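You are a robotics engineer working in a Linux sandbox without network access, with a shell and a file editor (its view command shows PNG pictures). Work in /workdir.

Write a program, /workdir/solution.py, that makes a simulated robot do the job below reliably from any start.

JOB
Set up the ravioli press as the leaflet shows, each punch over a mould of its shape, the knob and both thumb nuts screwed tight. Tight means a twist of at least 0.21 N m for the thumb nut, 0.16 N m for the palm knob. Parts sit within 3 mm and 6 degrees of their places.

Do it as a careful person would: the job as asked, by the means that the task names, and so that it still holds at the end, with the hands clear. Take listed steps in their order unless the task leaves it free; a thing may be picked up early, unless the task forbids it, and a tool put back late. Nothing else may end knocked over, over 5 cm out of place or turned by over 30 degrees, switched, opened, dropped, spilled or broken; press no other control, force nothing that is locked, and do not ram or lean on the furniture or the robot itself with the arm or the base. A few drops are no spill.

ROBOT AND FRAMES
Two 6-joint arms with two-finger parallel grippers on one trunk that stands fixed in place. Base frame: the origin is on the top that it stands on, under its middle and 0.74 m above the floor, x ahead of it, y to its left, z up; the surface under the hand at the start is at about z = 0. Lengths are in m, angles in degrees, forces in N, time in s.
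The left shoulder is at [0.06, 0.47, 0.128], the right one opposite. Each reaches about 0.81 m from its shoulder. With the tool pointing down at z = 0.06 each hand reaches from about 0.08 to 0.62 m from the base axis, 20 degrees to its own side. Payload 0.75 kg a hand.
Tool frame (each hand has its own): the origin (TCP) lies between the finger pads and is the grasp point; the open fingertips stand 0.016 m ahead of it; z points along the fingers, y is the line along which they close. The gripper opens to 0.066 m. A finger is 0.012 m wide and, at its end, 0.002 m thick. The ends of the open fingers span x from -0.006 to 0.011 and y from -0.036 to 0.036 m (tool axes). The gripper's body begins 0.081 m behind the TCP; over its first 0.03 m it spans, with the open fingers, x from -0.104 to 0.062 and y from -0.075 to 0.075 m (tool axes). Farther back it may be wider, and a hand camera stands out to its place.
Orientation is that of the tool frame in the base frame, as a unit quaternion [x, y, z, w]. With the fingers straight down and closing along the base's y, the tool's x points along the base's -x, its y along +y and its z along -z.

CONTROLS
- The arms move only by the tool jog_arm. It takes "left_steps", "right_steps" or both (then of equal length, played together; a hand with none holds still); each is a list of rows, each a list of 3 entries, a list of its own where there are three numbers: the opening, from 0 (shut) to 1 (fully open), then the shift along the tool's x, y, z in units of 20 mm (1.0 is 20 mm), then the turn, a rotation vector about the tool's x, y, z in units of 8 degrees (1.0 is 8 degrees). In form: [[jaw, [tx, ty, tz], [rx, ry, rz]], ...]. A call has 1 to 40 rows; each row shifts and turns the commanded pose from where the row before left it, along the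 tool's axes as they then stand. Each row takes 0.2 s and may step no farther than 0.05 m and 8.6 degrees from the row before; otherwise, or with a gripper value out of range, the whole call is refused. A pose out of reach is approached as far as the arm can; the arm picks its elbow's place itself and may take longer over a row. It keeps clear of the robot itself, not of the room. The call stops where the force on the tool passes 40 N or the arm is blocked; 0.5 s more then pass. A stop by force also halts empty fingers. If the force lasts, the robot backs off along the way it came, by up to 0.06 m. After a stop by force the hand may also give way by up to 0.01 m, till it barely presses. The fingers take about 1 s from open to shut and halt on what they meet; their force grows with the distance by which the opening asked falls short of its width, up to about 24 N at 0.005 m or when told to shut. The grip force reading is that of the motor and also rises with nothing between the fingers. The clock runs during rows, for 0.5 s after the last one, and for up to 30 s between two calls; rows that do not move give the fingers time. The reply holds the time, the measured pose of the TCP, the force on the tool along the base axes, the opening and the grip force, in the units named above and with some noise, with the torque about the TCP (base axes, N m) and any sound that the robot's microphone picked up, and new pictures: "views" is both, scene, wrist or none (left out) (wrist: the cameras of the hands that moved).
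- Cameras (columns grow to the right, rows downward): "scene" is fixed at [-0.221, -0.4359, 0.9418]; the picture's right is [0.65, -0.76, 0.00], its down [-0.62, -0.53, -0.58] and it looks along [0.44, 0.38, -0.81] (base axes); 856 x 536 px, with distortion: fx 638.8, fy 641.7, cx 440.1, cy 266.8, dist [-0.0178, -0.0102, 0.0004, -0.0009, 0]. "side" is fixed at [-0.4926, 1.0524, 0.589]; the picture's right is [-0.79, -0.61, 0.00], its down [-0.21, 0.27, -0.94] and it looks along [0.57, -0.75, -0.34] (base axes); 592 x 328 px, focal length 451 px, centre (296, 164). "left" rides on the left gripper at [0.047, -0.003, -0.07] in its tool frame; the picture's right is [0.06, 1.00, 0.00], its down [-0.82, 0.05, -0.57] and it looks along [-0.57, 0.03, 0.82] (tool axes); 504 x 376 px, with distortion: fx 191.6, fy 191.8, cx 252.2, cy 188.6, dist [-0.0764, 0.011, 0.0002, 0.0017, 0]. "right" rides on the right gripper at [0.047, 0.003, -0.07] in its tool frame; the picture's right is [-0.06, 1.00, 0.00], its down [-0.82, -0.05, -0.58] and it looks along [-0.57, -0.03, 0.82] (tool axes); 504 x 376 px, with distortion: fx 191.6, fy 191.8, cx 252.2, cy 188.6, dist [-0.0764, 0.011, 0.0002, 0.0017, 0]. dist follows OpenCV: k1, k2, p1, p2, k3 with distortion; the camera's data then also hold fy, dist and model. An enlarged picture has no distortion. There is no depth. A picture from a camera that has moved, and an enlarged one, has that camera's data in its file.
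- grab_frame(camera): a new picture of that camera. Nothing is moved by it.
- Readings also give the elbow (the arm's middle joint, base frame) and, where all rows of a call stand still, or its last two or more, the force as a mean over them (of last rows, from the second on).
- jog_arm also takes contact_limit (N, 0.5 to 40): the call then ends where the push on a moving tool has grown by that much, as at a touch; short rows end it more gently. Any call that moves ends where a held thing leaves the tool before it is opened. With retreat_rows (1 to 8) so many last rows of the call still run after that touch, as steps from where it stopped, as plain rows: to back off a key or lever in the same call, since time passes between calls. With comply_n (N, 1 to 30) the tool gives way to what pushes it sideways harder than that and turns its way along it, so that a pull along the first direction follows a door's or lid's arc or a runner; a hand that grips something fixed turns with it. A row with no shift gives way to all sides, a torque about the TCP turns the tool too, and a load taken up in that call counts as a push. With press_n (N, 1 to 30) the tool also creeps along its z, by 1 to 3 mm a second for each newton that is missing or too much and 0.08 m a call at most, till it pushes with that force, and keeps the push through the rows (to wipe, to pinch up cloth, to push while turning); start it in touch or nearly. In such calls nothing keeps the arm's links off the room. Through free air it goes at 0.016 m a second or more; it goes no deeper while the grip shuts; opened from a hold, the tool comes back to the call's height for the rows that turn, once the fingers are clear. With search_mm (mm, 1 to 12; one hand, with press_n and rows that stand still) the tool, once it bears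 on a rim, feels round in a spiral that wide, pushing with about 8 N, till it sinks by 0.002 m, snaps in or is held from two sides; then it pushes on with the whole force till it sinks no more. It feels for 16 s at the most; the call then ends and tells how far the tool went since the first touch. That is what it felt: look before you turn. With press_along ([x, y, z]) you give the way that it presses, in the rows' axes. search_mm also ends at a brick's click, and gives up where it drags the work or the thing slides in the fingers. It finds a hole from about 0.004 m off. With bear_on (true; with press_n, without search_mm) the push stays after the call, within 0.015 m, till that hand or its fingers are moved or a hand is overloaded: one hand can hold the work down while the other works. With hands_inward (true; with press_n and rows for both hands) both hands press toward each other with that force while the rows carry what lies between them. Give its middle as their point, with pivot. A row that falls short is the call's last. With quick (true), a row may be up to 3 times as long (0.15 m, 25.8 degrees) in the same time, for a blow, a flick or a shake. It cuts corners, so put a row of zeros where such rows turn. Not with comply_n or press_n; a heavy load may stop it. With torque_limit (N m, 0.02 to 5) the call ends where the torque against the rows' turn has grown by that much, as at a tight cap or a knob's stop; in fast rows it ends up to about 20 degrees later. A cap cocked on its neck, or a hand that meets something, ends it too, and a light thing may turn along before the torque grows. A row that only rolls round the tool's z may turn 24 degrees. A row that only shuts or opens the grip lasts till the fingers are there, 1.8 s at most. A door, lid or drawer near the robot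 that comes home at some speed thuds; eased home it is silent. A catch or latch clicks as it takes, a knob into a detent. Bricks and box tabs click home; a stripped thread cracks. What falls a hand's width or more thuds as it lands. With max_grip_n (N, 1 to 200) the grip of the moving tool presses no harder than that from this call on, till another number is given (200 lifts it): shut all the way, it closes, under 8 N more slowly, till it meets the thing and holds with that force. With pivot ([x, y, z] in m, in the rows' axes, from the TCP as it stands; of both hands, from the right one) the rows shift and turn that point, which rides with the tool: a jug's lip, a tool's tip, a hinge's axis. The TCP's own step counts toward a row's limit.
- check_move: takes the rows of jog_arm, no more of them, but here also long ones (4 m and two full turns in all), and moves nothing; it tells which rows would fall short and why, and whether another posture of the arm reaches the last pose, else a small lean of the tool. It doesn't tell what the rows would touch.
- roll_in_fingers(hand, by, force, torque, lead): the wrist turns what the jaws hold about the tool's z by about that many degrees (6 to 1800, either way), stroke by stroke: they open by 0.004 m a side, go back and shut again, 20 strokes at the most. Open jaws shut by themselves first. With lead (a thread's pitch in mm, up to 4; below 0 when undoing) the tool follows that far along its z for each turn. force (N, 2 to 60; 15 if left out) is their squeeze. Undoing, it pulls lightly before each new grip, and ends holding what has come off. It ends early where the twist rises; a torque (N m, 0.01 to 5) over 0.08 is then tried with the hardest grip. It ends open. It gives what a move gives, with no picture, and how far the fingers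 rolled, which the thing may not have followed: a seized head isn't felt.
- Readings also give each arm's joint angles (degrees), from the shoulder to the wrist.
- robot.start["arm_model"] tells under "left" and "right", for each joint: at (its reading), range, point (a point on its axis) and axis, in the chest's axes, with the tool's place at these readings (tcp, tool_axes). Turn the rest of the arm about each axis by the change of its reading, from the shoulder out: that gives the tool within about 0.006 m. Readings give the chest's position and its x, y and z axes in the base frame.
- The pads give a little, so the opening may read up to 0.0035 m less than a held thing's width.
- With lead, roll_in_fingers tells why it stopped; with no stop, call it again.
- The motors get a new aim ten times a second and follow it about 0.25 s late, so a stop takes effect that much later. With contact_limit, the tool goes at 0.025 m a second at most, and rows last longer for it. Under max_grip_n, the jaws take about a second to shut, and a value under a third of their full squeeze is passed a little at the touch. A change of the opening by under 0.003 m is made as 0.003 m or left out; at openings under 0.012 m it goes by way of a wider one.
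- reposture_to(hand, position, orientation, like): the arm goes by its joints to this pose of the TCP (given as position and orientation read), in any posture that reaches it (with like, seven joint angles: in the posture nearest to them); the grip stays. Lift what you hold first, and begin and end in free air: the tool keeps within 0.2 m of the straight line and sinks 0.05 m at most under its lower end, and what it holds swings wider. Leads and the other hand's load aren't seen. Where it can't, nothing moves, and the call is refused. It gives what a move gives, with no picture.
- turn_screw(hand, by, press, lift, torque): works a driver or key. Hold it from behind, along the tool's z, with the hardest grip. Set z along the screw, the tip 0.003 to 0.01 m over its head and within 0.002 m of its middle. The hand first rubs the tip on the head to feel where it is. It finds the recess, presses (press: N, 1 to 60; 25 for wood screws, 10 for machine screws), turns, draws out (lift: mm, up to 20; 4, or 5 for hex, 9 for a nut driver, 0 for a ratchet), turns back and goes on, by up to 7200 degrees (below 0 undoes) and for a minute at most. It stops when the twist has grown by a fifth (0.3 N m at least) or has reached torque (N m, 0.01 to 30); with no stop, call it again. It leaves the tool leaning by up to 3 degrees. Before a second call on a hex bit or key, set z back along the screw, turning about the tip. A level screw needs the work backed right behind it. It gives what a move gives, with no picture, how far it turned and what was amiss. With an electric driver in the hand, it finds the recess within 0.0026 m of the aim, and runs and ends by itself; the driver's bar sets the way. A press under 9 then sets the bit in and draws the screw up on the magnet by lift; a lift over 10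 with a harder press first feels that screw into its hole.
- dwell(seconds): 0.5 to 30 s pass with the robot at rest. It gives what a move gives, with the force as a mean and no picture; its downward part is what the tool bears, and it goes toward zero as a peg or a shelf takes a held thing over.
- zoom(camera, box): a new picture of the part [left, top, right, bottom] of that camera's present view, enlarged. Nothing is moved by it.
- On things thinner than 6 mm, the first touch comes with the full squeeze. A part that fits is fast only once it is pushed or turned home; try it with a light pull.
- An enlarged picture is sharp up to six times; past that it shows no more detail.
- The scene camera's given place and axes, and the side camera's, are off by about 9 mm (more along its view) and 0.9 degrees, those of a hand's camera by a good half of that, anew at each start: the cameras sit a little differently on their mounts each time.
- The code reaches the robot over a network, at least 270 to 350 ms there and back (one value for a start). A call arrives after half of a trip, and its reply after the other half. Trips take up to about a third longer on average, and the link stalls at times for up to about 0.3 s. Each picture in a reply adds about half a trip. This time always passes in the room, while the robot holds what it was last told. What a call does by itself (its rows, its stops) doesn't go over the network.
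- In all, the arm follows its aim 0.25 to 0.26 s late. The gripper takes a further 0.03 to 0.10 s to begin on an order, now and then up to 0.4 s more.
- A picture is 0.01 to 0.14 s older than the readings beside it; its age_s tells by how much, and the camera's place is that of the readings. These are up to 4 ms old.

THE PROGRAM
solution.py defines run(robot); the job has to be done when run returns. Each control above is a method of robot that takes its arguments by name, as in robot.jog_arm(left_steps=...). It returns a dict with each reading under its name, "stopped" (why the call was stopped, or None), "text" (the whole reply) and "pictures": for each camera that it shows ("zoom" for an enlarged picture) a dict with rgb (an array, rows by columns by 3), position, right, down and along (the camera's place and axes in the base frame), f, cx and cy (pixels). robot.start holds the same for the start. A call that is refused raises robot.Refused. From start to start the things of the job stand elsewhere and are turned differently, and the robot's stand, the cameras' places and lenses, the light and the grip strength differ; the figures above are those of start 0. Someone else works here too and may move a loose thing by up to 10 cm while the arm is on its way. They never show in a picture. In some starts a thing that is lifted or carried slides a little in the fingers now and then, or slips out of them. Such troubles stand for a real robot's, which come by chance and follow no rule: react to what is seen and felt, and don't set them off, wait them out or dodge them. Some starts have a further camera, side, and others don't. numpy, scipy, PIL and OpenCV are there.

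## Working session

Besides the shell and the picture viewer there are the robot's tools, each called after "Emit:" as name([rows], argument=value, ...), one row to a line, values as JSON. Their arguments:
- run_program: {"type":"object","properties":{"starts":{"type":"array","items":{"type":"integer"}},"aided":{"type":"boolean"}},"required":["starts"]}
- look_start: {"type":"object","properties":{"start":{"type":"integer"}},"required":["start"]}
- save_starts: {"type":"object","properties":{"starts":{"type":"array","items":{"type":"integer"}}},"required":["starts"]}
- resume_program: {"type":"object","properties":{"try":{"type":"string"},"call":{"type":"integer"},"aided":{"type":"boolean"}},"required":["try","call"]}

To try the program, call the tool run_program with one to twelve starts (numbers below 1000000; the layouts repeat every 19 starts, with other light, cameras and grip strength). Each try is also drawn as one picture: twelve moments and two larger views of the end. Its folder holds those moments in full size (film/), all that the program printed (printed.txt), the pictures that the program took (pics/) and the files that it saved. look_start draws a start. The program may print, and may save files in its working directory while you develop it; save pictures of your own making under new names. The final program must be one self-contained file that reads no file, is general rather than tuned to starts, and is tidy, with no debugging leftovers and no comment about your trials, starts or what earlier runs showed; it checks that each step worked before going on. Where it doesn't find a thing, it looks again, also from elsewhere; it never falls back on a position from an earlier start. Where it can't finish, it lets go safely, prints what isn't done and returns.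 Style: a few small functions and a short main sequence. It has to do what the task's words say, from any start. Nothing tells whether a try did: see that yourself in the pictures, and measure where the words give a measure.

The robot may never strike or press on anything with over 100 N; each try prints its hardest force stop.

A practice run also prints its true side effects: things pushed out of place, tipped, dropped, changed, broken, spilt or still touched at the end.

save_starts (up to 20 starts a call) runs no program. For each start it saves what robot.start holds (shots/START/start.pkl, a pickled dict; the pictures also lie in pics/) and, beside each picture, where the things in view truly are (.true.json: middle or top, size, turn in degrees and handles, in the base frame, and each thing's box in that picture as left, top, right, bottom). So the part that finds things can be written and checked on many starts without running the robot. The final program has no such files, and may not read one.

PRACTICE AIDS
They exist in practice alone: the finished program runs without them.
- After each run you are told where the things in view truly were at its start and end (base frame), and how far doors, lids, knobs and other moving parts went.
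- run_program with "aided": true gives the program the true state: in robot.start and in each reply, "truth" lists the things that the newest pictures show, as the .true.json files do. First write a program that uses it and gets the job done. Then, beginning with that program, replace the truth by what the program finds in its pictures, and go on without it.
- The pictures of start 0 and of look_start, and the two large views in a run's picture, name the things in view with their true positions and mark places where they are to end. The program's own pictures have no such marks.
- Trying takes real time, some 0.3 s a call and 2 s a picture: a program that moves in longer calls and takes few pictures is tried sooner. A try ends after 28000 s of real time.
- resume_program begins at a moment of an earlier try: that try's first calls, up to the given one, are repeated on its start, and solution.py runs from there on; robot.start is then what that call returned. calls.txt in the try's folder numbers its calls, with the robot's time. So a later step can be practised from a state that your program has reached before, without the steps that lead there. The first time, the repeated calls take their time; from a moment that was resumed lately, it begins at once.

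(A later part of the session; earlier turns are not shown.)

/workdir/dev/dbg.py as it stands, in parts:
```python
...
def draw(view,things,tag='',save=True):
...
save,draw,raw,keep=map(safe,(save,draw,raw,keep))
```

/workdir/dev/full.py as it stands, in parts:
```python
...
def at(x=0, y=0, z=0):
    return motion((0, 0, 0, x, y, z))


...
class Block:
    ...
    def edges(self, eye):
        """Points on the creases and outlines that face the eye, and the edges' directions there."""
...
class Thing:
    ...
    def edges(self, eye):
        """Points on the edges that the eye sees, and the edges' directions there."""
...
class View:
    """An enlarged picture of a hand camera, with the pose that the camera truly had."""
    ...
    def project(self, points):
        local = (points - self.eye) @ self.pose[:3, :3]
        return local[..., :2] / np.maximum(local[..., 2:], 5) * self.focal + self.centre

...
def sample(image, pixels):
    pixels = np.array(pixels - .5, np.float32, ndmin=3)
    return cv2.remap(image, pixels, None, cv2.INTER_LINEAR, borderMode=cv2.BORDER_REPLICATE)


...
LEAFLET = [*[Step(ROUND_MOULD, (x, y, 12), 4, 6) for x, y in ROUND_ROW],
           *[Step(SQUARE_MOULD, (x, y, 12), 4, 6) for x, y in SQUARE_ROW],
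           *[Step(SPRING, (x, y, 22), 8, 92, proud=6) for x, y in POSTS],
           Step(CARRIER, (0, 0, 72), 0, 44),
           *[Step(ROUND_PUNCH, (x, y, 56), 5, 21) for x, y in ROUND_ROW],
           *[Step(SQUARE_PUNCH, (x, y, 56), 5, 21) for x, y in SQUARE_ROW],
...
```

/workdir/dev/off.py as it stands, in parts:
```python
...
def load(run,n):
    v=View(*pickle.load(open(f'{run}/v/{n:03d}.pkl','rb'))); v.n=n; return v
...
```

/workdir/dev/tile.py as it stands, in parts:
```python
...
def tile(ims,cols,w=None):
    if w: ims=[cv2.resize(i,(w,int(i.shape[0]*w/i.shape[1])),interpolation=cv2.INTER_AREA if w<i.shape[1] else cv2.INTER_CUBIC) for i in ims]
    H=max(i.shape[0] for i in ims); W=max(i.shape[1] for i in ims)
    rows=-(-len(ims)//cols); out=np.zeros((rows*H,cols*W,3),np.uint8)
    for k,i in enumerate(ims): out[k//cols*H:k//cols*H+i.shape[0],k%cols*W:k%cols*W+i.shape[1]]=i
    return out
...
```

```bash
cd /workdir; cat src/p7*.py
```

```text
# ---------------------------------------------------------------- the job

@dataclass(eq=False)
class Step:
    kind: Kind
    place: tuple  # where the part ends on the press
    drop: float  # how far above that it is let go
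    depth: float  # how far it has slid in by then
    proud: float = 0  # how much higher it may then seem to sit
    tight: float = 0  # its twist in N m


LEAFLET = [*[Step(ROUND_MOULD, (x, y, 12), 4, 6) for x, y in ROUND_ROW],
           *[Step(SQUARE_MOULD, (x, y, 12), 4, 6) for x, y in SQUARE_ROW],
           *[Step(SPRING, (x, y, 22), 8, 92, proud=6) for x, y in POSTS],
           Step(CARRIER, (0, 0, 72), 0, 44),
           *[Step(ROUND_PUNCH, (x, y, 56), 5, 21) for x, y in ROUND_ROW],
           *[Step(SQUARE_PUNCH, (x, y, 56), 5, 21) for x, y in SQUARE_ROW],
           Step(PLATE, (0, 0, 94), 0, 22),
           *[Step(NUT, (x, y, 99), 9, 8, proud=8, tight=.21) for x, y in POSTS],
           Step(KNOB, (0, 0, 118), 7, 7, proud=8, tight=.16)]
WRIST_FRICTION, TORQUE_NOISE = .12, .1  # N m: by how much the wrist's torque may read too high


def inspect(bench, view, seat):
    """How a picture shows a part at or just over its seat."""
    seen = max((fit(view, seat.moved(at(z=z)), (tilt, tilt, 4, 2, 2, 4), behind=bench.others(seat))
                for z, tilt in product((0, -3, 4, 8), (.3, 4))),
               key=lambda thing: thing.score - (norm(thing.centre - seat.centre) + tilt_of(thing.pose)) / 100)
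    dbg.draw(view, [seen], 'seat'); dbg.log('SEAT', view.n, seat.kind.name, seen.score, twist_of(inv(seat.pose) @ seen.pose), agreement(view, votes_for(view, seat.kind.colour), seen))  #D
    return rated(view, votes_for(view, seat.kind.colour), seen)


def sits(part, seat, proud=0):
    """Whether a part is in its seat, or at most `proud` over it."""
    off = twist_of(inv(seat.pose) @ part.pose)
    return part.score > .35 and norm(off[:2]) < 5 + proud and norm(off[3:5]) < 3.5 and abs(off[5]) < 3 + proud


def run_down(arm, opening):
    """One long stroke. Tells whether it met resistance."""
    met = False
    try:
        arm.roll(300, 60, torque_limit=.16)
    except Setback:
        met = True
    dbg.log('STROKE', met, arm.joints[5], arm.torque, arm.width, arm.pose[:3, 3])  #D
    arm.grip(opening)
    if met:  # only now has the wrist come to rest at its aim
        arm.aim = np.r_[arm.aim[:5], arm.joints[5]]
    return met


def draw_up(arm, opening, tight):
    """A short stroke in small steps. Tells whether the twist has passed `tight` beyond doubt."""
    excess = 0
    for _ in range(13):
        arm.roll(2)
        dbg.log('DRAW', arm.joints[5], arm.aim[5], arm.torque, arm.width, arm.pose[:3, 3])  #D
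        excess += max(0, arm.torque - WRIST_FRICTION - tight)
        if excess > TORQUE_NOISE:
            break
    arm.grip(opening)
    return excess > TORQUE_NOISE


def screw(bench, seat, tight):
    """Turns a nut or the knob down its thread, stroke by stroke, until it is tight."""
    arm, hold, opening = bench.nearer(seat.centre), max(22.5, seat.kind.pinch + 2), seat.kind.width + 16
    start, above = (arm.upright(apply(seat.pose, (0, 0, hold + z)), (0, 0, 0), 150) for z in (0, 45))
    bench.travel(arm, above)
    arm.settle(above, 3)
    for _ in range(18):
        arm.settle(start, 1.3, (0, 0, 0))
        dbg.draw(arm.look(seat.points, 25), [], 'roll')  #D
        arm.grip(0)
        if arm.width < seat.kind.width - 8:
            raise Setback('it is no longer on its thread')
        if run_down(arm, opening):
            arm.roll(arm.joints_for(start)[5] - arm.aim[5])
            arm.settle(start, 1.3, (0, 0, 0))
            arm.grip(0)
            if draw_up(arm, opening, tight):
                break
        arm.roll(arm.joints_for(start)[5] - arm.aim[5])
    else:
        raise Setback('it did not come tight')
    arm.opening = OPEN
    arm.nudge(above)
    if not sits(inspect(bench, arm.look(seat.points, 25), seat), seat):
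        raise Setback('it is tight but not down')


def put_in(bench, step):
    seat = bench.seat(step)
    way = fetch(bench, seat.moved(at(z=step.drop)), step.depth)
    lower(bench, way.arm, way.goal, step.depth)
    let_go(way.arm)
    if not sits(inspect(bench, way.arm.look(seat.points, 25), seat), seat, step.proud):
        raise Setback('it does not sit in its place')
    bench.built[step] = seat


def free_hands(bench):
    """Sets down what a hand still holds, however it hangs in the fingers, and opens them."""
    for arm in bench.arms:
        arm.bias = np.zeros(6)
        if arm.load and arm.width > 2:
            grip = inv(arm.load.pose)
            goal = easiest(arm, grip, free_places(bench, arm.source), bench.others(), 9, 30)[1] or arm.source
            bench.travel(arm, at(z=30) @ goal.pose @ grip)
            arm.sink(goal.pose @ grip, arm.load.pose[:3, 3])
        if arm.opening < OPEN:
            let_go(arm)


def check_seat(bench, step, yaw):
    """Notes whether a step's part is in its seat, looking from a second and third side if need be."""
    seat = bench.seat(step)
    bench.built.pop(step, None)
    for side in (70, -70, 0):
        seen = inspect(bench, bench.view(seat.centre, 130 + seat.radius, 25 + seat.radius, yaw + side), seat)
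        if sits(seen, seat, step.proud):
            bench.built[step] = seat
            return
    bench.note([seen], .5)


def review(bench, count, yaw=0):
    """Looks which parts of the first `count` steps are in their seats, from the top down to one that covers the rest."""
    for step in bench.steps[:count][::-1]:
        if step not in (bench.built if step.kind in COVERS else bench.tightened):
            check_seat(bench, step, yaw)
        if step.kind in COVERS and step in bench.built:
            break


def recover(bench, setbacks):
    """Finds out how things stand after a setback, each time from somewhat other places."""
    free_hands(bench)
    bench.loose, shift = [], 12 * (len(setbacks) % 5) * (-1) ** len(setbacks)
    review(bench, max(map(bench.steps.index, setbacks)) + 1, shift)
    take_stock(bench, shift)


def is_shut_off(bench, part):
    """Whether a part beside the press will be hard to get at when its turn comes."""
    later, turn_number = copy(bench), max(n for n, step in enumerate(LEAFLET) if step.kind is part.kind)
    later.built = {step: bench.seat(step) for step in LEAFLET[:turn_number]}
    then, now = put_aside(later, part), put_aside(bench, part)
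    dbg.log('ahead', part.kind.name, part.centre, then and then.cost, now and now.cost)  #D
    return now and (not then or then.cost > now.cost + 5)


def make_way(bench, step):
    """Takes away loose parts that lie on the press, or where the carrier would shut them off."""
    for part in sorted((thing for thing in bench.loose if thing.kind.pinch), key=lambda thing: -thing.centre[2]):
        gap = bench.press.distance((*part.centre[:2], 15))
        if gap < 0 or step.kind is CARRIER and gap < 70 and is_shut_off(bench, part):
            way = put_aside(bench, part)
            if not way:
                raise Setback(f'no hand can take the {part.kind.name} off the press')
            dbg.log('relay', way.goal.centre, tilt_of(way.goal.pose), way.cost, way.arm.hand, 180 - tilt_of(way.grip), part.kind.name, part.centre, tilt_of(part.pose))  #D
            pick(bench, part, way)
            set_down(bench, way)


def do_step(bench, step):
    make_way(bench, step)
    if step.kind in COVERS:
        review(bench, bench.steps.index(step))
        if bench.undone()[0] is not step:
            raise Setback('a part under it is out of its seat')
    if step not in bench.built:
        put_in(bench, step)
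    if step.tight:
        screw(bench, bench.built[step], step.tight)
        bench.tightened.add(step)


def assemble(bench):
    setbacks, failed = [], None
    setbacks, failed = dbg.pending(LEAFLET)  #D
    while bench.undone():
        step = bench.undone()[0]
        try:
            if failed:
                recover(bench, setbacks)
            else:
                dbg.save(bench, setbacks, None)  #D
                do_step(bench, step)
            failed = None
        except Setback as setback:
            print(f'{step.kind.name}: {setback}')
            setbacks, failed = setbacks + [step], step
            dbg.log('SETBACK', step.kind.name, setback); dbg.save(bench, setbacks, failed)  #D
            if setbacks.count(step) > 7:
                raise


def run(robot):
    robot = dbg.Spy(robot)  #D
    bench = Bench(robot, LEAFLET)
    try:
        dbg.resume(bench, globals())  #D
        find_press(bench)
        take_stock(bench)
        assemble(bench)
        print('The press is set up.')
    except (Setback, robot.Refused) as trouble:
        print(f'Stopped, as {trouble}. Not done:', ', '.join(step.kind.name for step in bench.undone()))
    with suppress(Setback, robot.Refused):
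        free_hands(bench)
    for arm in bench.arms:
        with suppress(Setback, robot.Refused):
            bench.park(arm)
    dbg.save(bench, [], None)  #D
```

```bash
cd /workdir; ls runs | tail -20; ls runs/038_start247; grep -n "SEAT\|SETBACK\|drift" runs/038_start247/log.txt | sed -n 1,120p | cut -c1-170
```

```text
033_start216
033_start219
034_start210
034_start219
034_start222
034_start225
035_start230
035_start233
035_start236
035_start239
036_start236
037_start236
038_start247
038_start249
038_start250
038_start252
038_start253
038_start256
038_start258
038_start259
calls.txt
d
film.png
log.txt
printed.txt
raw.txt
s
solution.py
v
68:[124 171s]   drift 33 0.87 [ 0.01  0.02  0.05 -0.16 -0.06  0.14]
75:[133 180s] SEAT 34 round mould 0.90 [-0.02  0.04 -0.36  0.39  0.38 -0.93] 0.93
92:[157 200s]   drift 37 0.62 [-0.02  0.01  0.06 -0.07  0.08  0.19]
103:[170 213s] SEAT 38 round mould 0.92 [-0.26  0.28  0.01  0.18 -0.17 -1.  ] 0.90
120:[193 239s]   drift 41 0.42 [ 0.01  0.   -0.01  0.07 -0.18  0.18]
137:[212 271s] SEAT 42 round mould 0.92 [-0.01  0.01 -0.15  0.09 -0.14 -0.62] 0.82
153:[240 299s]   drift 45 0.77 [-0.05  0.03  0.03  0.19  0.25  0.25]
164:[253 317s] SEAT 46 square mould 0.93 [-0.52 -0.19  0.12 -0.37  0.12 -0.46] 0.90
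179:[277 341s]   drift 49 0.81 [-0.02  0.01 -0.02 -0.03  0.24  0.11]
187:[287 354s] SEAT 50 square mould 0.95 [-0.62 -0.08  0.22  0.52  0.63 -0.38] 0.90
201:[301 370s]   drift 53 0.62 [-0.01  0.02  0.01  0.08 -0.61 -0.09]
209:[311 380s] SEAT 54 square mould 0.94 [-0.05 -0.01 -0.08 -0.38  0.89 -0.75] 0.85
226:[329 398s]   drift 56 0.24 [-0.01 -0.01  0.01  0.7   0.44  0.21]
244:[349 418s] SEAT 57 spring 0.47 [-0.   -0.    0.    1.21  0.39 -0.  ] 0.75
260:[368 434s]   drift 59 0.64 [-0.01 -0.02  0.02 -0.79  0.08 -0.61]
279:[389 457s] SEAT 60 spring 0.73 [ 0.    0.   -0.04 -1.17 -0.49  0.  ] 0.46
310:[421 553s] SEAT 64 spring 0.81 [-0.    0.    0.05 -1.44 -0.84 -3.  ] 0.63
313:[426 560s] SEAT 65 spring 0.74 [ 0.   -0.   -0.06  0.31  0.48 -0.  ] 0.59
316:[431 568s] SEAT 66 square mould 0.85 [-0.02  0.01 -0.33 -1.28  0.17 -1.17] 0.88
318:[434 572s] SEAT 67 square mould 0.82 [ 1.12  1.86  0.18 -0.8   0.29 -0.39] 0.96
321:[439 582s] SEAT 68 square mould 0.84 [-0.01 -0.03  0.15 -0.34  0.22 -0.48] 0.97
324:[444 592s] SEAT 69 round mould 0.85 [-0.01 -0.02 -0.14 -0.62 -0.91 -1.55] 0.98
326:[447 595s] SEAT 70 round mould 0.88 [-0.11  0.13  0.32 -0.5  -0.93 -1.  ] 0.97
329:[452 605s] SEAT 71 round mould 0.90 [-0.03  0.01  0.58  0.39  0.82 -0.88] 0.98
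343:[474 637s]   drift 74 0.00 [ 0.  0. -0.  0.  0.  0.]
356:[489 658s] SEAT 75 carrier 0.92 [ 0.05 -0.07  0.    0.26 -0.57  0.51] 0.86
375:[510 685s]   drift 78 0.86 [-0.02 -0.03  0.08  0.18 -0.01  0.51]
384:[521 701s] SEAT 79 round punch 0.98 [ 0.01 -0.02 -0.49 -0.65 -0.91 -0.54] 0.90
399:[562 736s]   drift 82 0.81 [-0.03 -0.   -0.02  0.02 -0.12  0.48]
409:[574 761s] SEAT 83 round punch 0.99 [-0.35  0.07  0.07 -0.18 -0.43  0.03] 0.98
458:[643 866s]   drift 89 0.85 [-0.02  0.02 -0.18 -0.36 -0.52  0.23]
473:[660 883s] SEAT 90 round punch 0.90 [ 0.01  0.03 -0.81 -0.33 -0.42 -0.8 ] 0.94
490:[680 900s]   drift 93 0.69 [-0.02  0.03 -0.1  -0.32  0.11  0.49]
501:[693 915s] SEAT 94 square punch 1.00 [-0.01 -0.02  0.05  0.21  0.45 -0.41] 0.98
517:[715 930s]   drift 97 0.75 [-0.01  0.06 -0.02  0.09  0.49  0.1 ]
528:[728 948s] SEAT 98 square punch 0.94 [-0.01  0.01  0.16  0.64  0.85 -0.11] 0.98
543:[749 964s]   drift 101 0.43 [-0.    0.02 -0.01  0.87  0.28 -0.61]
559:[767 1005s] SEAT 102 square punch 0.91 [-0.03  0.    1.15  0.78 -0.19 -0.32] 0.91
563:[772 1011s] SEAT 103 square punch 0.95 [-0.   -0.02  1.09 -0.29 -0.36 -0.28] 0.98
565:[775 1013s] SEAT 104 square punch 1.00 [-0.02  0.03  0.15  0.61  0.31  0.05] 0.98
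568:[780 1021s] SEAT 105 square punch 0.97 [-0.01  0.02  0.12  1.18  0.9   0.05] 0.97
571:[785 1028s] SEAT 106 round punch 0.93 [-0.15 -0.89  0.22  0.62  0.11 -1.02] 0.98
573:[788 1030s] SEAT 107 round punch 0.98 [-0.04 -0.07 -0.12 -0.14 -0.1  -0.76] 0.95
576:[793 1037s] SEAT 108 round punch 0.67 [-0.86 -1.76 -0.02 -3.07 -0.43 11.32] 0.92
578:[796 1040s] SEAT 109 round punch 0.90 [-2.87 -6.22 -0.02 -2.03 -0.18 10.9 ] 0.96
580:[799 1043s] SEAT 110 round punch 0.62 [ 2.44 -5.94  0.79 -1.75  1.86 12.63] 0.96
581:[799 1043s] SETBACK top plate a part under it is out of its seat
584:[804 1050s] SEAT 111 top plate 0.56 [  0.05  -0.03   0.02   4.29   0.75 -16.42] 0.29
586:[807 1054s] SEAT 112 top plate 0.50 [0.06 0.01 0.12 0.67 0.   2.86] 0.28
588:[810 1057s] SEAT 113 top plate 0.36 [-0.07  0.01 -0.97 -2.02 -0.32 -0.73] 0.27
590:[813 1059s] SEAT 114 square punch 0.96 [-0.01  0.    1.12 -0.2  -0.22 -0.27] 0.98
592:[816 1061s] SEAT 115 square punch 1.00 [-0.02 -0.    0.22  0.66  0.47  0.03] 0.98
595:[821 1068s] SEAT 116 square punch 1.00 [-0.03  0.03  0.15  0.9   0.64 -0.12] 0.97
598:[826 1075s] SEAT 117 round punch 1.00 [-0.02 -0.77  0.15  0.35 -0.01 -0.9 ] 0.99
600:[829 1077s] SEAT 118 round punch 0.90 [-0.02 -0.01  0.23  0.1   0.11 -0.68] 0.93
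603:[834 1084s] SEAT 119 round punch 0.57 [ 2.01 -2.98  0.26 -2.29  2.16 11.07] 0.96
605:[837 1087s] SEAT 120 round punch 0.58 [ 0.   -0.04 -0.33 -5.87  1.28 11.17] 0.95
607:[840 1090s] SEAT 121 round punch 0.76 [ 1.67 -6.52  0.   -1.63  1.9  11.61] 0.97
664:[944 1226s]   drift 143 0.80 [-0.   -0.03 -0.08  0.11  0.46  0.22]
673:[955 1248s] SEAT 144 round punch 1.00 [-0.01 -0.03  0.08  0.15  0.83 -0.43] 0.91
677:[960 1257s] SEAT 145 square punch 0.95 [ 0.01 -0.01  1.11 -0.42 -0.21 -0.17] 0.98
679:[963 1259s] SEAT 146 square punch 1.00 [-0.02  0.02  0.15  0.31  0.48 -0.07] 0.98
682:[968 1268s] SEAT 147 square punch 0.87 [0.01 0.02 0.11 1.14 0.83 0.  ] 0.97
685:[973 1277s] SEAT 148 round punch 0.95 [ 0.16 -0.81 -0.2   0.5   0.2  -0.94] 0.98
687:[976 1279s] SEAT 149 round punch 0.97 [-0.03 -0.05 -0.15  0.14 -0.27 -0.45] 0.95
690:[981 1289s] SEAT 150 round punch 0.98 [ 0.    0.   -0.31  0.4   0.86 -0.28] 0.97
709:[1002 1324s]   drift 153 0.00 [ 0.  0. -0.  0. -0.  0.]
720:[1015 1351s] SEAT 154 top plate 0.74 [-0.13  0.78 -0.03  0.42  0.39  1.03] 0.76
736:[1034 1380s]   drift 157 0.63 [-0.04 -0.    0.    0.33 -0.59  0.77]
745:[1045 1397s] SEAT 158 thumb nut 0.82 [-0.18 -0.05 -0.18  0.47  0.3   7.04] 0.92
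778:[1109 1625s] SEAT 167 thumb nut 0.69 [ 0.02 -0.03  0.05 -0.3   0.18 -0.05] 0.89
799:[1139 1669s]   drift 170 0.34 [ 0.    0.    0.   -0.43 -0.1   0.19]
809:[1151 1690s] SEAT 171 thumb nut 0.85 [ 0.01 -0.01 -0.   -0.89 -0.51  6.73] 0.86
851:[1224 1891s] SEAT 180 thumb nut 0.81 [-0.01  0.01 -0.03 -1.21  0.34 -0.45] 0.85
866:[1241 1913s]   drift 183 0.57 [ 0.01  0.02 -0.03  0.21  0.25  0.64]
873:[1250 1935s] SEAT 184 knob 0.93 [-0.28 -0.28 -0.21  0.83 -0.28  7.66] 0.90
1024:[1440 2938s] SEAT 196 knob 0.78 [ 0.02 -0.05  0.17 -0.09  0.36 -0.77] 0.79
```

```bash
cd /workdir; cat dev/build.py dev/ed.py dev/tile.py; cat dev/dbg.py | head -80
```

```text
import glob,sys,re
src='\n\n'.join(open(f).read() for f in sorted(glob.glob('/workdir/src/p*.py')))
open('/workdir/dev/full.py','w').write(src)
if len(sys.argv)>1 and sys.argv[1]=='final':
    src=''.join(l for l in src.splitlines(True) if not l.rstrip().endswith('#D'))
elif len(sys.argv)>1: src+='\n\n'+open(sys.argv[1]).read()
open('/workdir/solution.py','w').write(src); compile(src,'s','exec'); print(len(src.splitlines()),'lines')
import symtable,builtins
top=symtable.symtable(src,'s','exec'); known={s.get_name() for s in top.get_symbols() if s.is_assigned() or s.is_imported()}|set(dir(builtins)); used=set()
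def walk(t):
    for s in t.get_symbols():
        if s.is_global() and s.is_referenced():
            used.add(s.get_name())
            if s.get_name() not in known: print('UNDEFINED',t.get_name(),s.get_name())
    for c in t.get_children(): walk(c)
walk(top)
if sys.argv[1:]==['final']: print('unused',known-used-set(dir(builtins)))
def sub(f,a,b,n=1):
    import glob
    f=glob.glob('/workdir/src/p%d*'%f)[0] if isinstance(f,int) else f
    s=open(f).read(); assert s.count(a)>=1,(f,a); assert n==0 or s.count(a)==1,('multi',f,a); open(f,'w').write(s.replace(a,b))
def put(f,name,text):
    """replace a top-level def or a method by name"""
    import glob,re
    f=glob.glob('/workdir/src/p%d*'%f)[0]; L=open(f).read().split('\n')
    i=[k for k,l in enumerate(L) if re.match(r'\s*def %s\('%name,l)]; assert len(i)==1,(name,i); i=i[0]
    ind=len(L[i])-len(L[i].lstrip()); j=i+1
    while j<len(L) and (not L[j].strip() or len(L[j])-len(L[j].lstrip())>ind): j+=1
    if text:
        while not L[j-1].strip(): j-=1
    open(f,'w').write('\n'.join(L[:i]+(text.strip('\n').split('\n') if text else [])+L[j:]))
import sys, cv2, numpy as np
def tile(ims,cols,w=None):
    if w: ims=[cv2.resize(i,(w,int(i.shape[0]*w/i.shape[1])),interpolation=cv2.INTER_AREA if w<i.shape[1] else cv2.INTER_CUBIC) for i in ims]
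    H=max(i.shape[0] for i in ims); W=max(i.shape[1] for i in ims)
    rows=-(-len(ims)//cols); out=np.zeros((rows*H,cols*W,3),np.uint8)
    for k,i in enumerate(ims): out[k//cols*H:k//cols*H+i.shape[0],k%cols*W:k%cols*W+i.shape[1]]=i
    return out
if __name__=='__main__':
    cols=int(sys.argv[1]); w=int(sys.argv[2]); ims=[]
    for f in sys.argv[3:]:
        i=cv2.imread(f); cv2.putText(i,f.split('/')[-1][:-4],(4,i.shape[0]-6),0,.55,(0,255,255),1); ims.append(i)
    cv2.imwrite('/workdir/out/t.png',tile(ims,cols,w))
import glob, pickle, cv2, numpy as np, os, time
np.set_printoptions(suppress=True,linewidth=200,precision=2)
SKIP=[0]; RESUMED=[]; N=[0]; T0=time.time(); CALLS=[0]; ON=[True]; LAST={}
def fmt(a):
    if isinstance(a,(float,np.floating)): return '%.2f'%a
    return str(a)
def log(*a):
    if ON[0]: open('log.txt','a').write('[%d %ds] '%(CALLS[0],time.time()-T0)+' '.join(fmt(x) for x in a)+'\n')
def keep(view):
    N[0]+=1; view.n=N[0]
    if ON[0]:
        os.makedirs('v',exist_ok=True); pickle.dump(view.args,open('v/%03d.pkl'%N[0],'wb'))
def draw(view,things,tag='',save=True):
    im=view.rgb[:,:,::-1].astype(np.uint8).copy()
    cs,_=cv2.findContours((view.blind>0).astype(np.uint8),cv2.RETR_LIST,cv2.CHAIN_APPROX_SIMPLE); cv2.drawContours(im,cs,-1,(255,0,255),1)
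    for t in things:
        P,_=t.edges(view.eye)
        U=view.project(P)
        for p in U:
            if abs(p).max()<5000: cv2.circle(im,tuple(((p-.5)*16).astype(int).tolist()),9,(0,255,0),-1,cv2.LINE_AA,4)
        p=np.clip(U.mean(0),10,(420,360)).astype(int); cv2.putText(im,''.join(w[:2] for w in t.kind.name.split())+' %.2f'%t.score,tuple(p.tolist()),0,.45,(255,255,0),1)
    if save and ON[0]:
        os.makedirs('d',exist_ok=True); cv2.imwrite('d/%03d_%s.jpg'%(view.n,tag),im)
    return im
KNOWN=set(['stopped','text','clock','chest position','chest axes','pictures','truth']+[h+'_'+k for h in('left','right') for k in('position','orientation','ft_force','wrist_torque','gripper_width','gripper_force','joint angles','elbow')])
class Spy:
    def __init__(s,r):
        s.r=r; s.start=r.start; s.Refused=r.Refused; cv2.setNumThreads(1)
        if s.start.get('clock',1)!=0: s.start={**pickle.load(open('/workdir/shots/0/start.pkl','rb')),'clock':1}
    def __getattr__(s,k):
        f=getattr(s.r,k)
        def g(**a):
            CALLS[0]+=1; r=f(**a); LAST.update(r)
            if r.get('stopped') or k!='check_move' and any(w in r['text'] for w in ('reach','measured one','sound','heard','thud','crack')): log('!!',k,r.get('stopped'),'|',' '.join(l for l in r['text'].splitlines() if not l.startswith(('left_','right_','chest','clock')))[:400])
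            new=[x for x in r if x not in KNOWN and 'allow a turn' not in x and 'times; it has' not in x and 'mean force' not in x and 'stops so far' not in x]
            if new and k!='check_move': log('!!NEW',k,{x:r[x] for x in new})
            return r
        return g
def raw(arm,n):
    if ON[0]: open('raw.txt','a').write(' '.join('%.3f'%x for x in [CALLS[0],arm.side,n,*arm.aim,*arm.joints,arm.width,*arm.reply[arm.hand+'_ft_force']])+'\n')
PEND=[[],None]
def save(bench,setbacks,failed):
    clock=LAST.get('clock'); pk=lambda L:[(t.kind.name,t.pose,t.score) for t in L]; ix=lambda L:[bench.steps.index(s) for s in L]
    os.makedirs('s',exist_ok=True)
    pickle.dump(dict(run=os.getcwd(),clock=clock,calls=CALLS[0],n=N[0],press=bench.press.pose,loose=pk(bench.loose),first=pk(bench.first_seen.values()),built=ix(bench.built),tightened=ix(bench.tightened),setbacks=ix(setbacks),failed=failed and bench.steps.index(failed),
        arms=[{k:(v if k not in('load','source') else v and pk([v])) for k,v in a.__dict__.items() if k not in('robot','reply')} for a in bench.arms]),open('s/%d.pkl'%CALLS[0],'wb'))
    if not failed: log('SAVED',CALLS[0],clock,ix(bench.undone()+bench.steps[-1:])[0]+(not bench.undone()))
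def restore(bench,G,f):
    d=pickle.load(open(f,'rb')); K={k.name:k for k in G.values() if isinstance(k,G['Kind'])}; un=lambda L:[G['Thing'](K[n],p,s) for n,p,s in L]; S=bench.steps
    if 'done' in d: d.update(built=range(d['done']),tightened=range(16,d['done']),setbacks=[d['done']]*bool(d.get('attempt')),failed=d['done'] if d.get('attempt') else None)
    bench.press=G['Thing'](K['press'],d['press']); bench.fixed=G['fixtures'](bench.press); bench.loose=un(d['loose'])
    bench.first_seen={t.kind.name:t for t in un(d.get('first') or pickle.load(open(min(glob.glob(os.path.dirname(f)+'/*.pkl'),key=lambda g:int(g.split('/')[-1][:-4])),'rb'))['loose'])}
    bench.built={S[i]:bench.seat(S[i]) for i in d['built']}; bench.tightened={S[i] for i in d['tightened']}
    for a,x in zip(bench.arms,d['arms']):
        a.__dict__.update(x); a.load=a.load and un(a.load)[0]; a.source=a.source and un(a.source)[0]
    PEND[:]=sorted(set(d['setbacks'])),d['failed']; CALLS[0]=d['calls']; N[0]=d['n']
def pending(S): return [S[i] for i in PEND[0]],None if PEND[1] is None else S[PEND[1]]
def resume(bench,G):
    if bench.arms[0].robot.start.get('clock',1)==0: return None
    RESUMED.append(1)
    return restore(bench,G,open('/workdir/dev/resume.txt').read().strip())

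def safe(f):
    def g(*a,**k):
        try: return f(*a,**k)
        except Exception as e: log('!!DBG',f.__name__,repr(e))
    return g
save,draw,raw,keep=map(safe,(save,draw,raw,keep))
```

```bash
cd /workdir; d=runs/038_start247/d; python dev/tile.py 3 504 $d/079* $d/082* $d/089* $d/090* $d/093* $d/094* $d/097* $d/101* $d/108*; sed -n 384,562p runs/038_start247/log.txt | grep -v settle | cut -c1-170
```

```text
[521 701s] SEAT 79 round punch 0.98 [ 0.01 -0.02 -0.49 -0.65 -0.91 -0.54] 0.90
[521 701s] SAVED 521 906.10 10
[544 709s] plan round punch [ 153.32 -364.52   18.73] 0.42 (np.float64(4.040768350528543), 'right', 12)
[547 710s]  travel right 900 150.00 0.00 [ 156.13 -359.78   78.76] [ 51.21 -13.24 133.76  -4.36  72.58  -5.62]
[549 715s]   measure 0.92 80 [-0.09 -0.45 -0.02] 0.12
[551 717s]    sink 3.38 0 [0.63 0.03 3.46] [ 0.12 -0.29 -0.06] 4.10
[552 719s]    sink -1 0 [ 0.62 -0.34 -2.46] [ 0.63 -0.55  0.13] 4.40
[556 723s]   grip 36.40 [-0.13  0.19 -0.05 -0.62 -0.79  0.4 ]
[559 726s]  travel right 900 167.59 0.00 [401.95   3.61 152.59] [  55.95   54.44   27.63   -7.84   87.73 -153.25]
[561 735s]   load 81 0.97 [-0.11  1.21 -0.06 -0.53 -0.02  0.25] 36.40
[562 736s]   drift 82 0.81 [-0.03 -0.   -0.02  0.02 -0.12  0.48]
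[567 744s]    sink 14.39 0 [ 0.39  0.38 14.7 ] [ 0.14  0.07 -0.29] 3.20
[568 748s]    sink 4.70 0 [0.02 0.47 4.28] [-0.    0.02  0.08] -0.10
[569 753s]    sink -1 0.99 [-0.48  0.07  0.49] [ 0.01 -0.11  0.28] -4.40
[574 761s] SEAT 83 round punch 0.99 [-0.35  0.07  0.07 -0.18 -0.43  0.03] 0.98
[574 761s] SAVED 574 964.60 11
[574 761s] plan round punch [ 426.58 -182.13   19.72] 73.28 False
[574 774s] relay [170. -70.  19.] 0.00 25.55 right 50.00 round punch
[580 783s]  travel right 900 165.00 0.00 [ 438.3  -184.1    65.75] [ 30.35  63.14  33.95  15.01 113.99 -89.67]
[582 789s]   measure 0.27 84 [-0.8   0.46 -0.56] 75.17
[584 791s]    sink 17.22 0 [-0.48  0.34 15.12] [ 0.04  0.19 -0.11] 2.10
[585 792s]    sink 5.12 0 [-0.09 -0.31  4.24] [ 0.59 -0.4  -0.02] 2.10
[586 793s]    sink -1 2.14 [ 1.47 -0.1   1.64] [ 0.16 -0.3  -0.19] 0.40
[587 795s]    sink -1 1.03 [ 0.36 -0.86 -1.61] [-0.1  -0.24  0.15] 2.60
[595 805s]   grip 36.40 [ 0.22 -0.15 -0.28 -0.95  2.38 -2.35]
[605 811s]  travel right 900 225.00 0.00 [158.3  -76.84  66.2 ] [ 96.03  21.4  115.25 -75.37  47.54 -57.45]
[608 823s]   load 85 0.96 [-0.63  0.55 -0.19 -0.34 -0.69 -0.85] 36.40
[612 830s]    sink -1 2.06 [-0.22  1.56  1.56] [ 0.44 -0.17  0.04] 1.10
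[613 832s]    sink -1 2.79 [-0.86  1.56  0.22] [ 0.01 -0.07  0.38] 4.70
[618 837s]  travel right 900 149.16 0.00 [174.69 -60.36 149.16] [74.34 25.28 75.52 -2.57 80.    1.47]
[620 843s]   down 86 0.91 [ 0.42 -0.74 -0.76] 0.94
[620 843s] plan round punch [169.55 -68.86  18.71] 0.94 (np.float64(0.05519505522069935), 'left', 0)
[621 844s]  travel right 900 220.00 0.00 [ 300. -500.  280.] [ -7.14 -10.13  90.52  -2.57 100.42  -5.2 ]
[623 847s]  travel left 900 90.00 0.00 [170.3  -71.96  79.56] [-79.77  56.88  35.7    0.44  84.07  -6.36]
[625 851s]   measure 0.84 87 [-0.03 -2.12  0.61] 0.21
[628 854s]    sink 1.67 0 [ 0.6  -0.45  1.41] [-0.98 -0.16  0.04] 3.70
[629 854s]    sink -1 0 [ 0.84 -0.12 -1.39] [-0.96 -0.33  0.14] 1.30
[637 860s]   grip 36.40 [-0.09  0.05 -0.05  0.03  0.6  -0.12]
[640 861s]  travel left 900 169.12 0.00 [408.72  67.18 154.12] [-50.28  49.96  34.04   0.14  91.86 -22.34]
[642 865s]   load 88 0.98 [-0.21  0.16  0.02  0.09  0.19  0.29] 36.40
[643 866s]   drift 89 0.85 [-0.02  0.02 -0.18 -0.36 -0.52  0.23]
[653 875s]    sink 12.98 0 [-1.4   0.77  9.66] [ 0.45  0.46 -0.02] 1.50
[654 877s]    sink -0.34 5.47 [ 0.03 -0.53  5.64] [ 0.15  0.18 -0.02] 3.60
[655 879s]    sink -1 3.21 [ 0.09 -0.2  -2.76] [0.16 0.18 0.24] 0.00
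[660 883s] SEAT 90 round punch 0.90 [ 0.01  0.03 -0.81 -0.33 -0.42 -0.8 ] 0.94
[660 883s] SAVED 660 1123.30 12
[660 883s] plan square punch [ 350.95 -258.88   19.01] 0.27 (np.float64(0.22089002358406126), 'right', 0)
[661 883s]  travel left 900 220.00 0.00 [300. 500. 280.] [  5.99 -10.24  90.17   0.07  95.86   4.84]
[663 886s]  travel right 900 90.00 0.00 [ 353.21 -256.82   79.96] [35.93 18.52 99.04 -2.43 63.48 -5.12]
[665 888s]   measure 0.98 91 [ 1.01  0.56 -0.18] 0.20
[669 891s]    sink 1.72 0 [ 0.12 -0.42  1.71] [ 0.12 -0.15 -0.21] 3.90
[670 891s]    sink -1 0 [ 1.28 -0.4  -1.53] [ 0.2  -0.73  0.01] 4.90
[673 893s]   grip 34.80 [ 0.2   0.01 -0.26  0.75  0.52 -0.68]
[677 895s]  travel right 900 184.68 0.00 [348.27 -56.2  154.68] [55.16 42.07 48.16 -2.68 90.74 55.98]
[679 899s]   load 92 0.97 [-0.25 -0.27  0.11 -0.64 -0.04 -0.3 ] 34.80
[680 900s]   drift 93 0.69 [-0.02  0.03 -0.1  -0.32  0.11  0.49]
[686 906s]    sink 14.81 0 [-0.19 -0.18 13.82] [-0.63  0.2   0.22] 2.80
[687 907s]    sink 3.82 0 [-0.1  -0.38  4.19] [-0.28  0.42  0.14] 2.40
[688 910s]    sink -1 0 [ 0.31  0.39 -0.61] [ 0.05  0.18 -0.14] 3.00
[693 915s] SEAT 94 square punch 1.00 [-0.01 -0.02  0.05  0.21  0.45 -0.41] 0.98
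[693 915s] SAVED 693 1180.50 13
[693 915s] plan square punch [ 527.68 -246.82   19.07] 0.19 (np.float64(1.3083410197717107), 'right', 8)
[699 916s]  travel right 900 165.00 0.00 [ 528.94 -246.71   80.35] [26.72 41.79 63.38 -6.15 68.24 26.15]
[701 919s]   measure 0.95 95 [ 0.25  0.53 -0.07] 0.37
[703 920s]    sink 5.33 0.42 [0.36 2.14 6.25] [ 0.51 -0.5   0.38] 2.40
[704 921s]    sink -1 0.68 [-0.93  0.49 -0.23] [-0.06 -0.16  0.08] 4.60
[709 924s]   grip 34.80 [-0.35 -0.77 -0.11  0.31 -0.28  0.02]
[712 926s]  travel right 900 169.24 0.00 [346.08   5.65 154.24] [ 61.64  51.86  31.6  -10.05  92.71  62.  ]
[714 930s]   load 96 0.80 [-0.21 -0.1   0.32 -0.4  -0.16 -0.19] 34.80
[715 930s]   drift 97 0.75 [-0.01  0.06 -0.02  0.09  0.49  0.1 ]
[721 936s]    sink 14.48 1.08 [ 0.12  0.62 16.05] [ 0.19 -0.08 -0.16] -3.80
[722 939s]    sink 6.05 2.88 [0.12 0.59 8.35] [ 0.17 -0.08  0.01] 5.10
[723 942s]    sink -1 2.63 [ 0.24 -0.05 -0.74] [ 0.16 -0.09  0.15] 3.40
[728 948s] SEAT 98 square punch 0.94 [-0.01  0.01  0.16  0.64  0.85 -0.11] 0.98
[728 948s] SAVED 728 1234.10 14
[728 948s] plan square punch [491.15 -71.47  19.08] 0.31 (np.float64(8.880177713695453), 'right', 20)
[733 950s]  travel right 900 150.00 0.00 [491.52 -72.77  80.33] [ 36.26  58.03  36.35  16.76  79.67 -70.08]
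[735 952s]   measure 0.91 99 [ 0.96 -0.59 -0.69] 0.15
[738 955s]    sink 3.60 2.39 [ 0.89 -0.19  6.49] [ 0.53 -0.64 -0.21] -3.30
[739 955s]    sink -1 0 [-0.02 -0.71 -4.99] [-0.26  0.4  -0.09] -0.20
[742 957s]   grip 34.80 [-0.36 -0.19  0.14 -0.37 -0.43 -0.67]
[746 959s]  travel right 900 185.06 0.00 [344.25  66.53 155.06] [ 58.48  55.18  27.29   8.53  81.43 -30.53]
[748 963s]   load 100 0.79 [-0.67  0.44 -1.06  0.14 -0.73  1.06] 34.80
[749 964s]   drift 101 0.43 [-0.    0.02 -0.01  0.87  0.28 -0.61]
[759 975s]    sink 12.38 0 [ 0.37 -0.76 11.54] [-0.62  0.27 -0.03] 2.60
[760 979s]    sink 1.54 2.08 [ 0.69 -1.05  4.12] [-0.62  0.12 -0.21] 3.20
[761 984s]    sink -1 3.79 [ 0.62 -0.95  1.21] [-0.62  0.12 -0.23] 0.90
[762 989s]    sink -1 3.12 [ 0.31 -0.76 -1.17] [-0.63  0.3  -0.3 ] -4.50
[767 1005s] SEAT 102 square punch 0.91 [-0.03  0.    1.15  0.78 -0.19 -0.32] 0.91
[767 1005s] SAVED 767 1296.20 15
[768 1005s]  travel right 900 220.00 0.00 [ 300. -500.  280.] [ -7.14 -10.13  90.52  -2.57 100.42  -5.2 ]
[770 1008s]  travel left 900 163.82 0.00 [357.03  73.98 163.82] [-54.27  39.51  50.14   0.07  86.13 -70.64]
```

View /workdir/out/t.png

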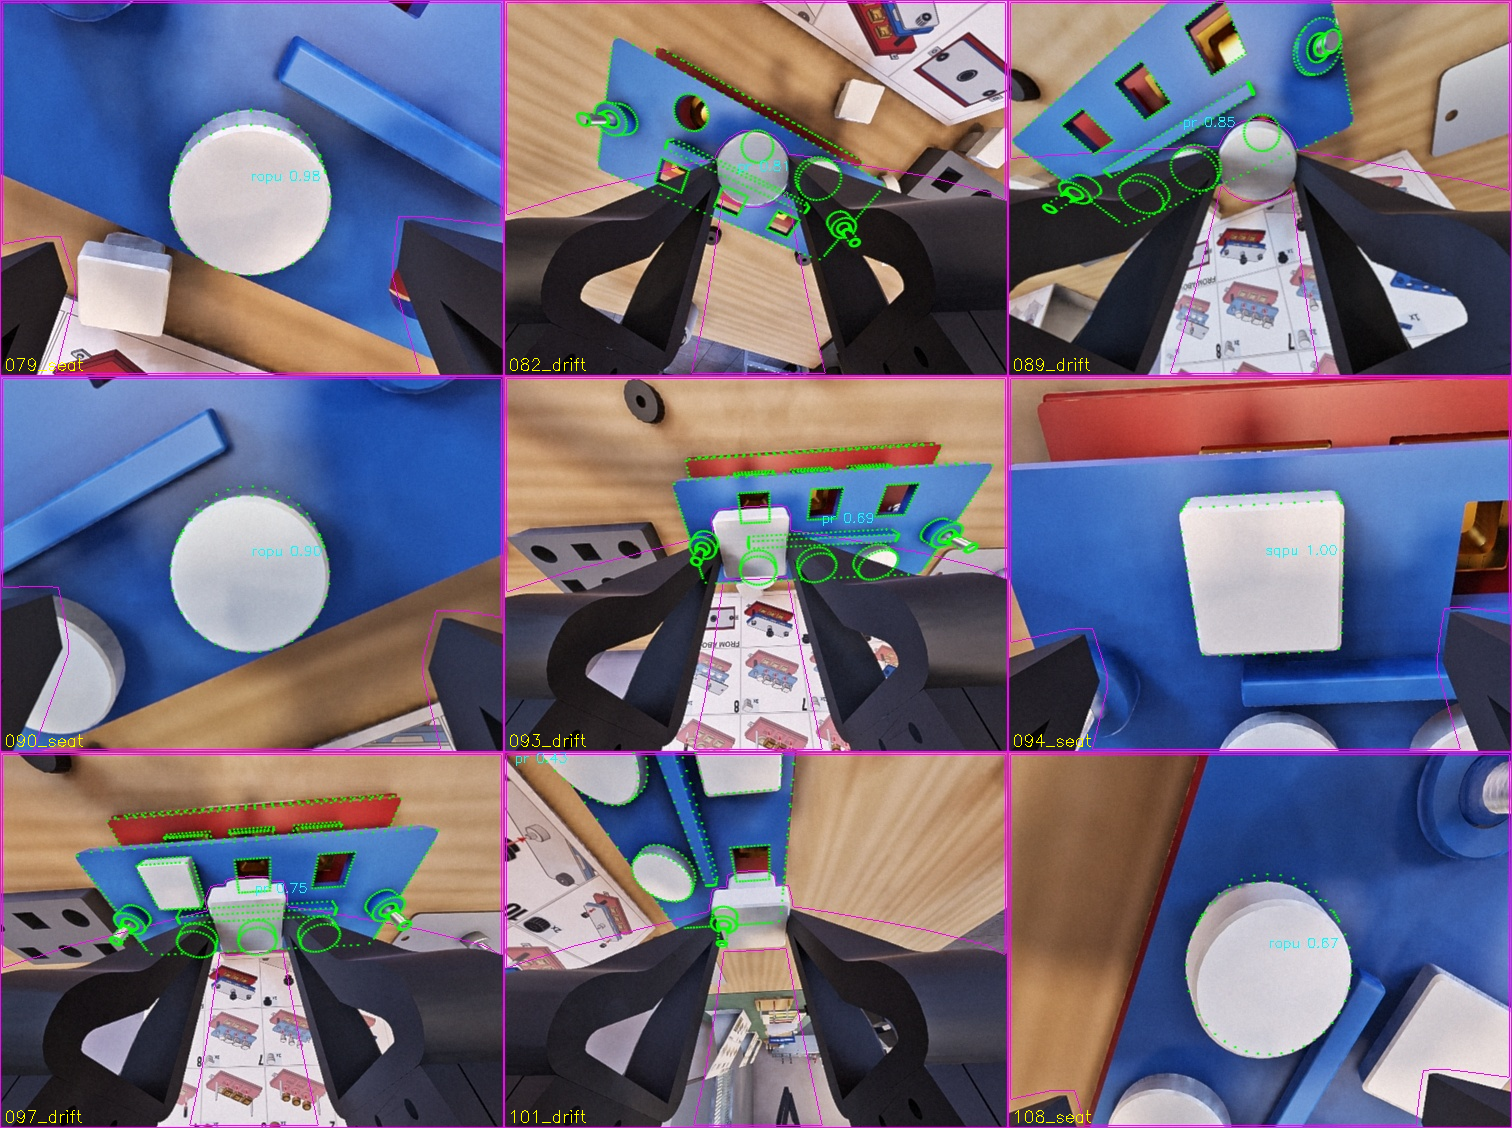

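```bash
cd /workdir/dev; cat > t9.py <<'E'
import sys,pickle,glob; sys.path.insert(0,'/workdir/dev')
import dbg; dbg.ON[0]=False
from full import *
from tile import tile
run=sys.argv[1]; k=int(sys.argv[2]); a,b=map(int,sys.argv[3:5])
d=pickle.load(open(sorted(glob.glob(run+'/s/*.pkl'))[0],'rb'))
seat=Thing(LEAFLET[k].kind,d['press']@at(*LEAFLET[k].place)); ims=[]
for n in range(a,b):
    v=View(*pickle.load(open(run+'/v/%03d.pkl'%n,'rb')))
    P,_=seat.edges(v.eye); vis=(sample(v.blind,v.project(P))[0]==0).mean()
    if vis>.1:
        im=dbg.draw(v,[seat],save=False); cv2.putText(im,str(n),(5,20),0,.7,(0,255,255),2); ims.append(im)
cv2.imwrite('/workdir/out/t.png',tile(ims,3,504))
E
python t9.py /workdir/runs/038_start247 9 80 109
```

```text
(no output)
```

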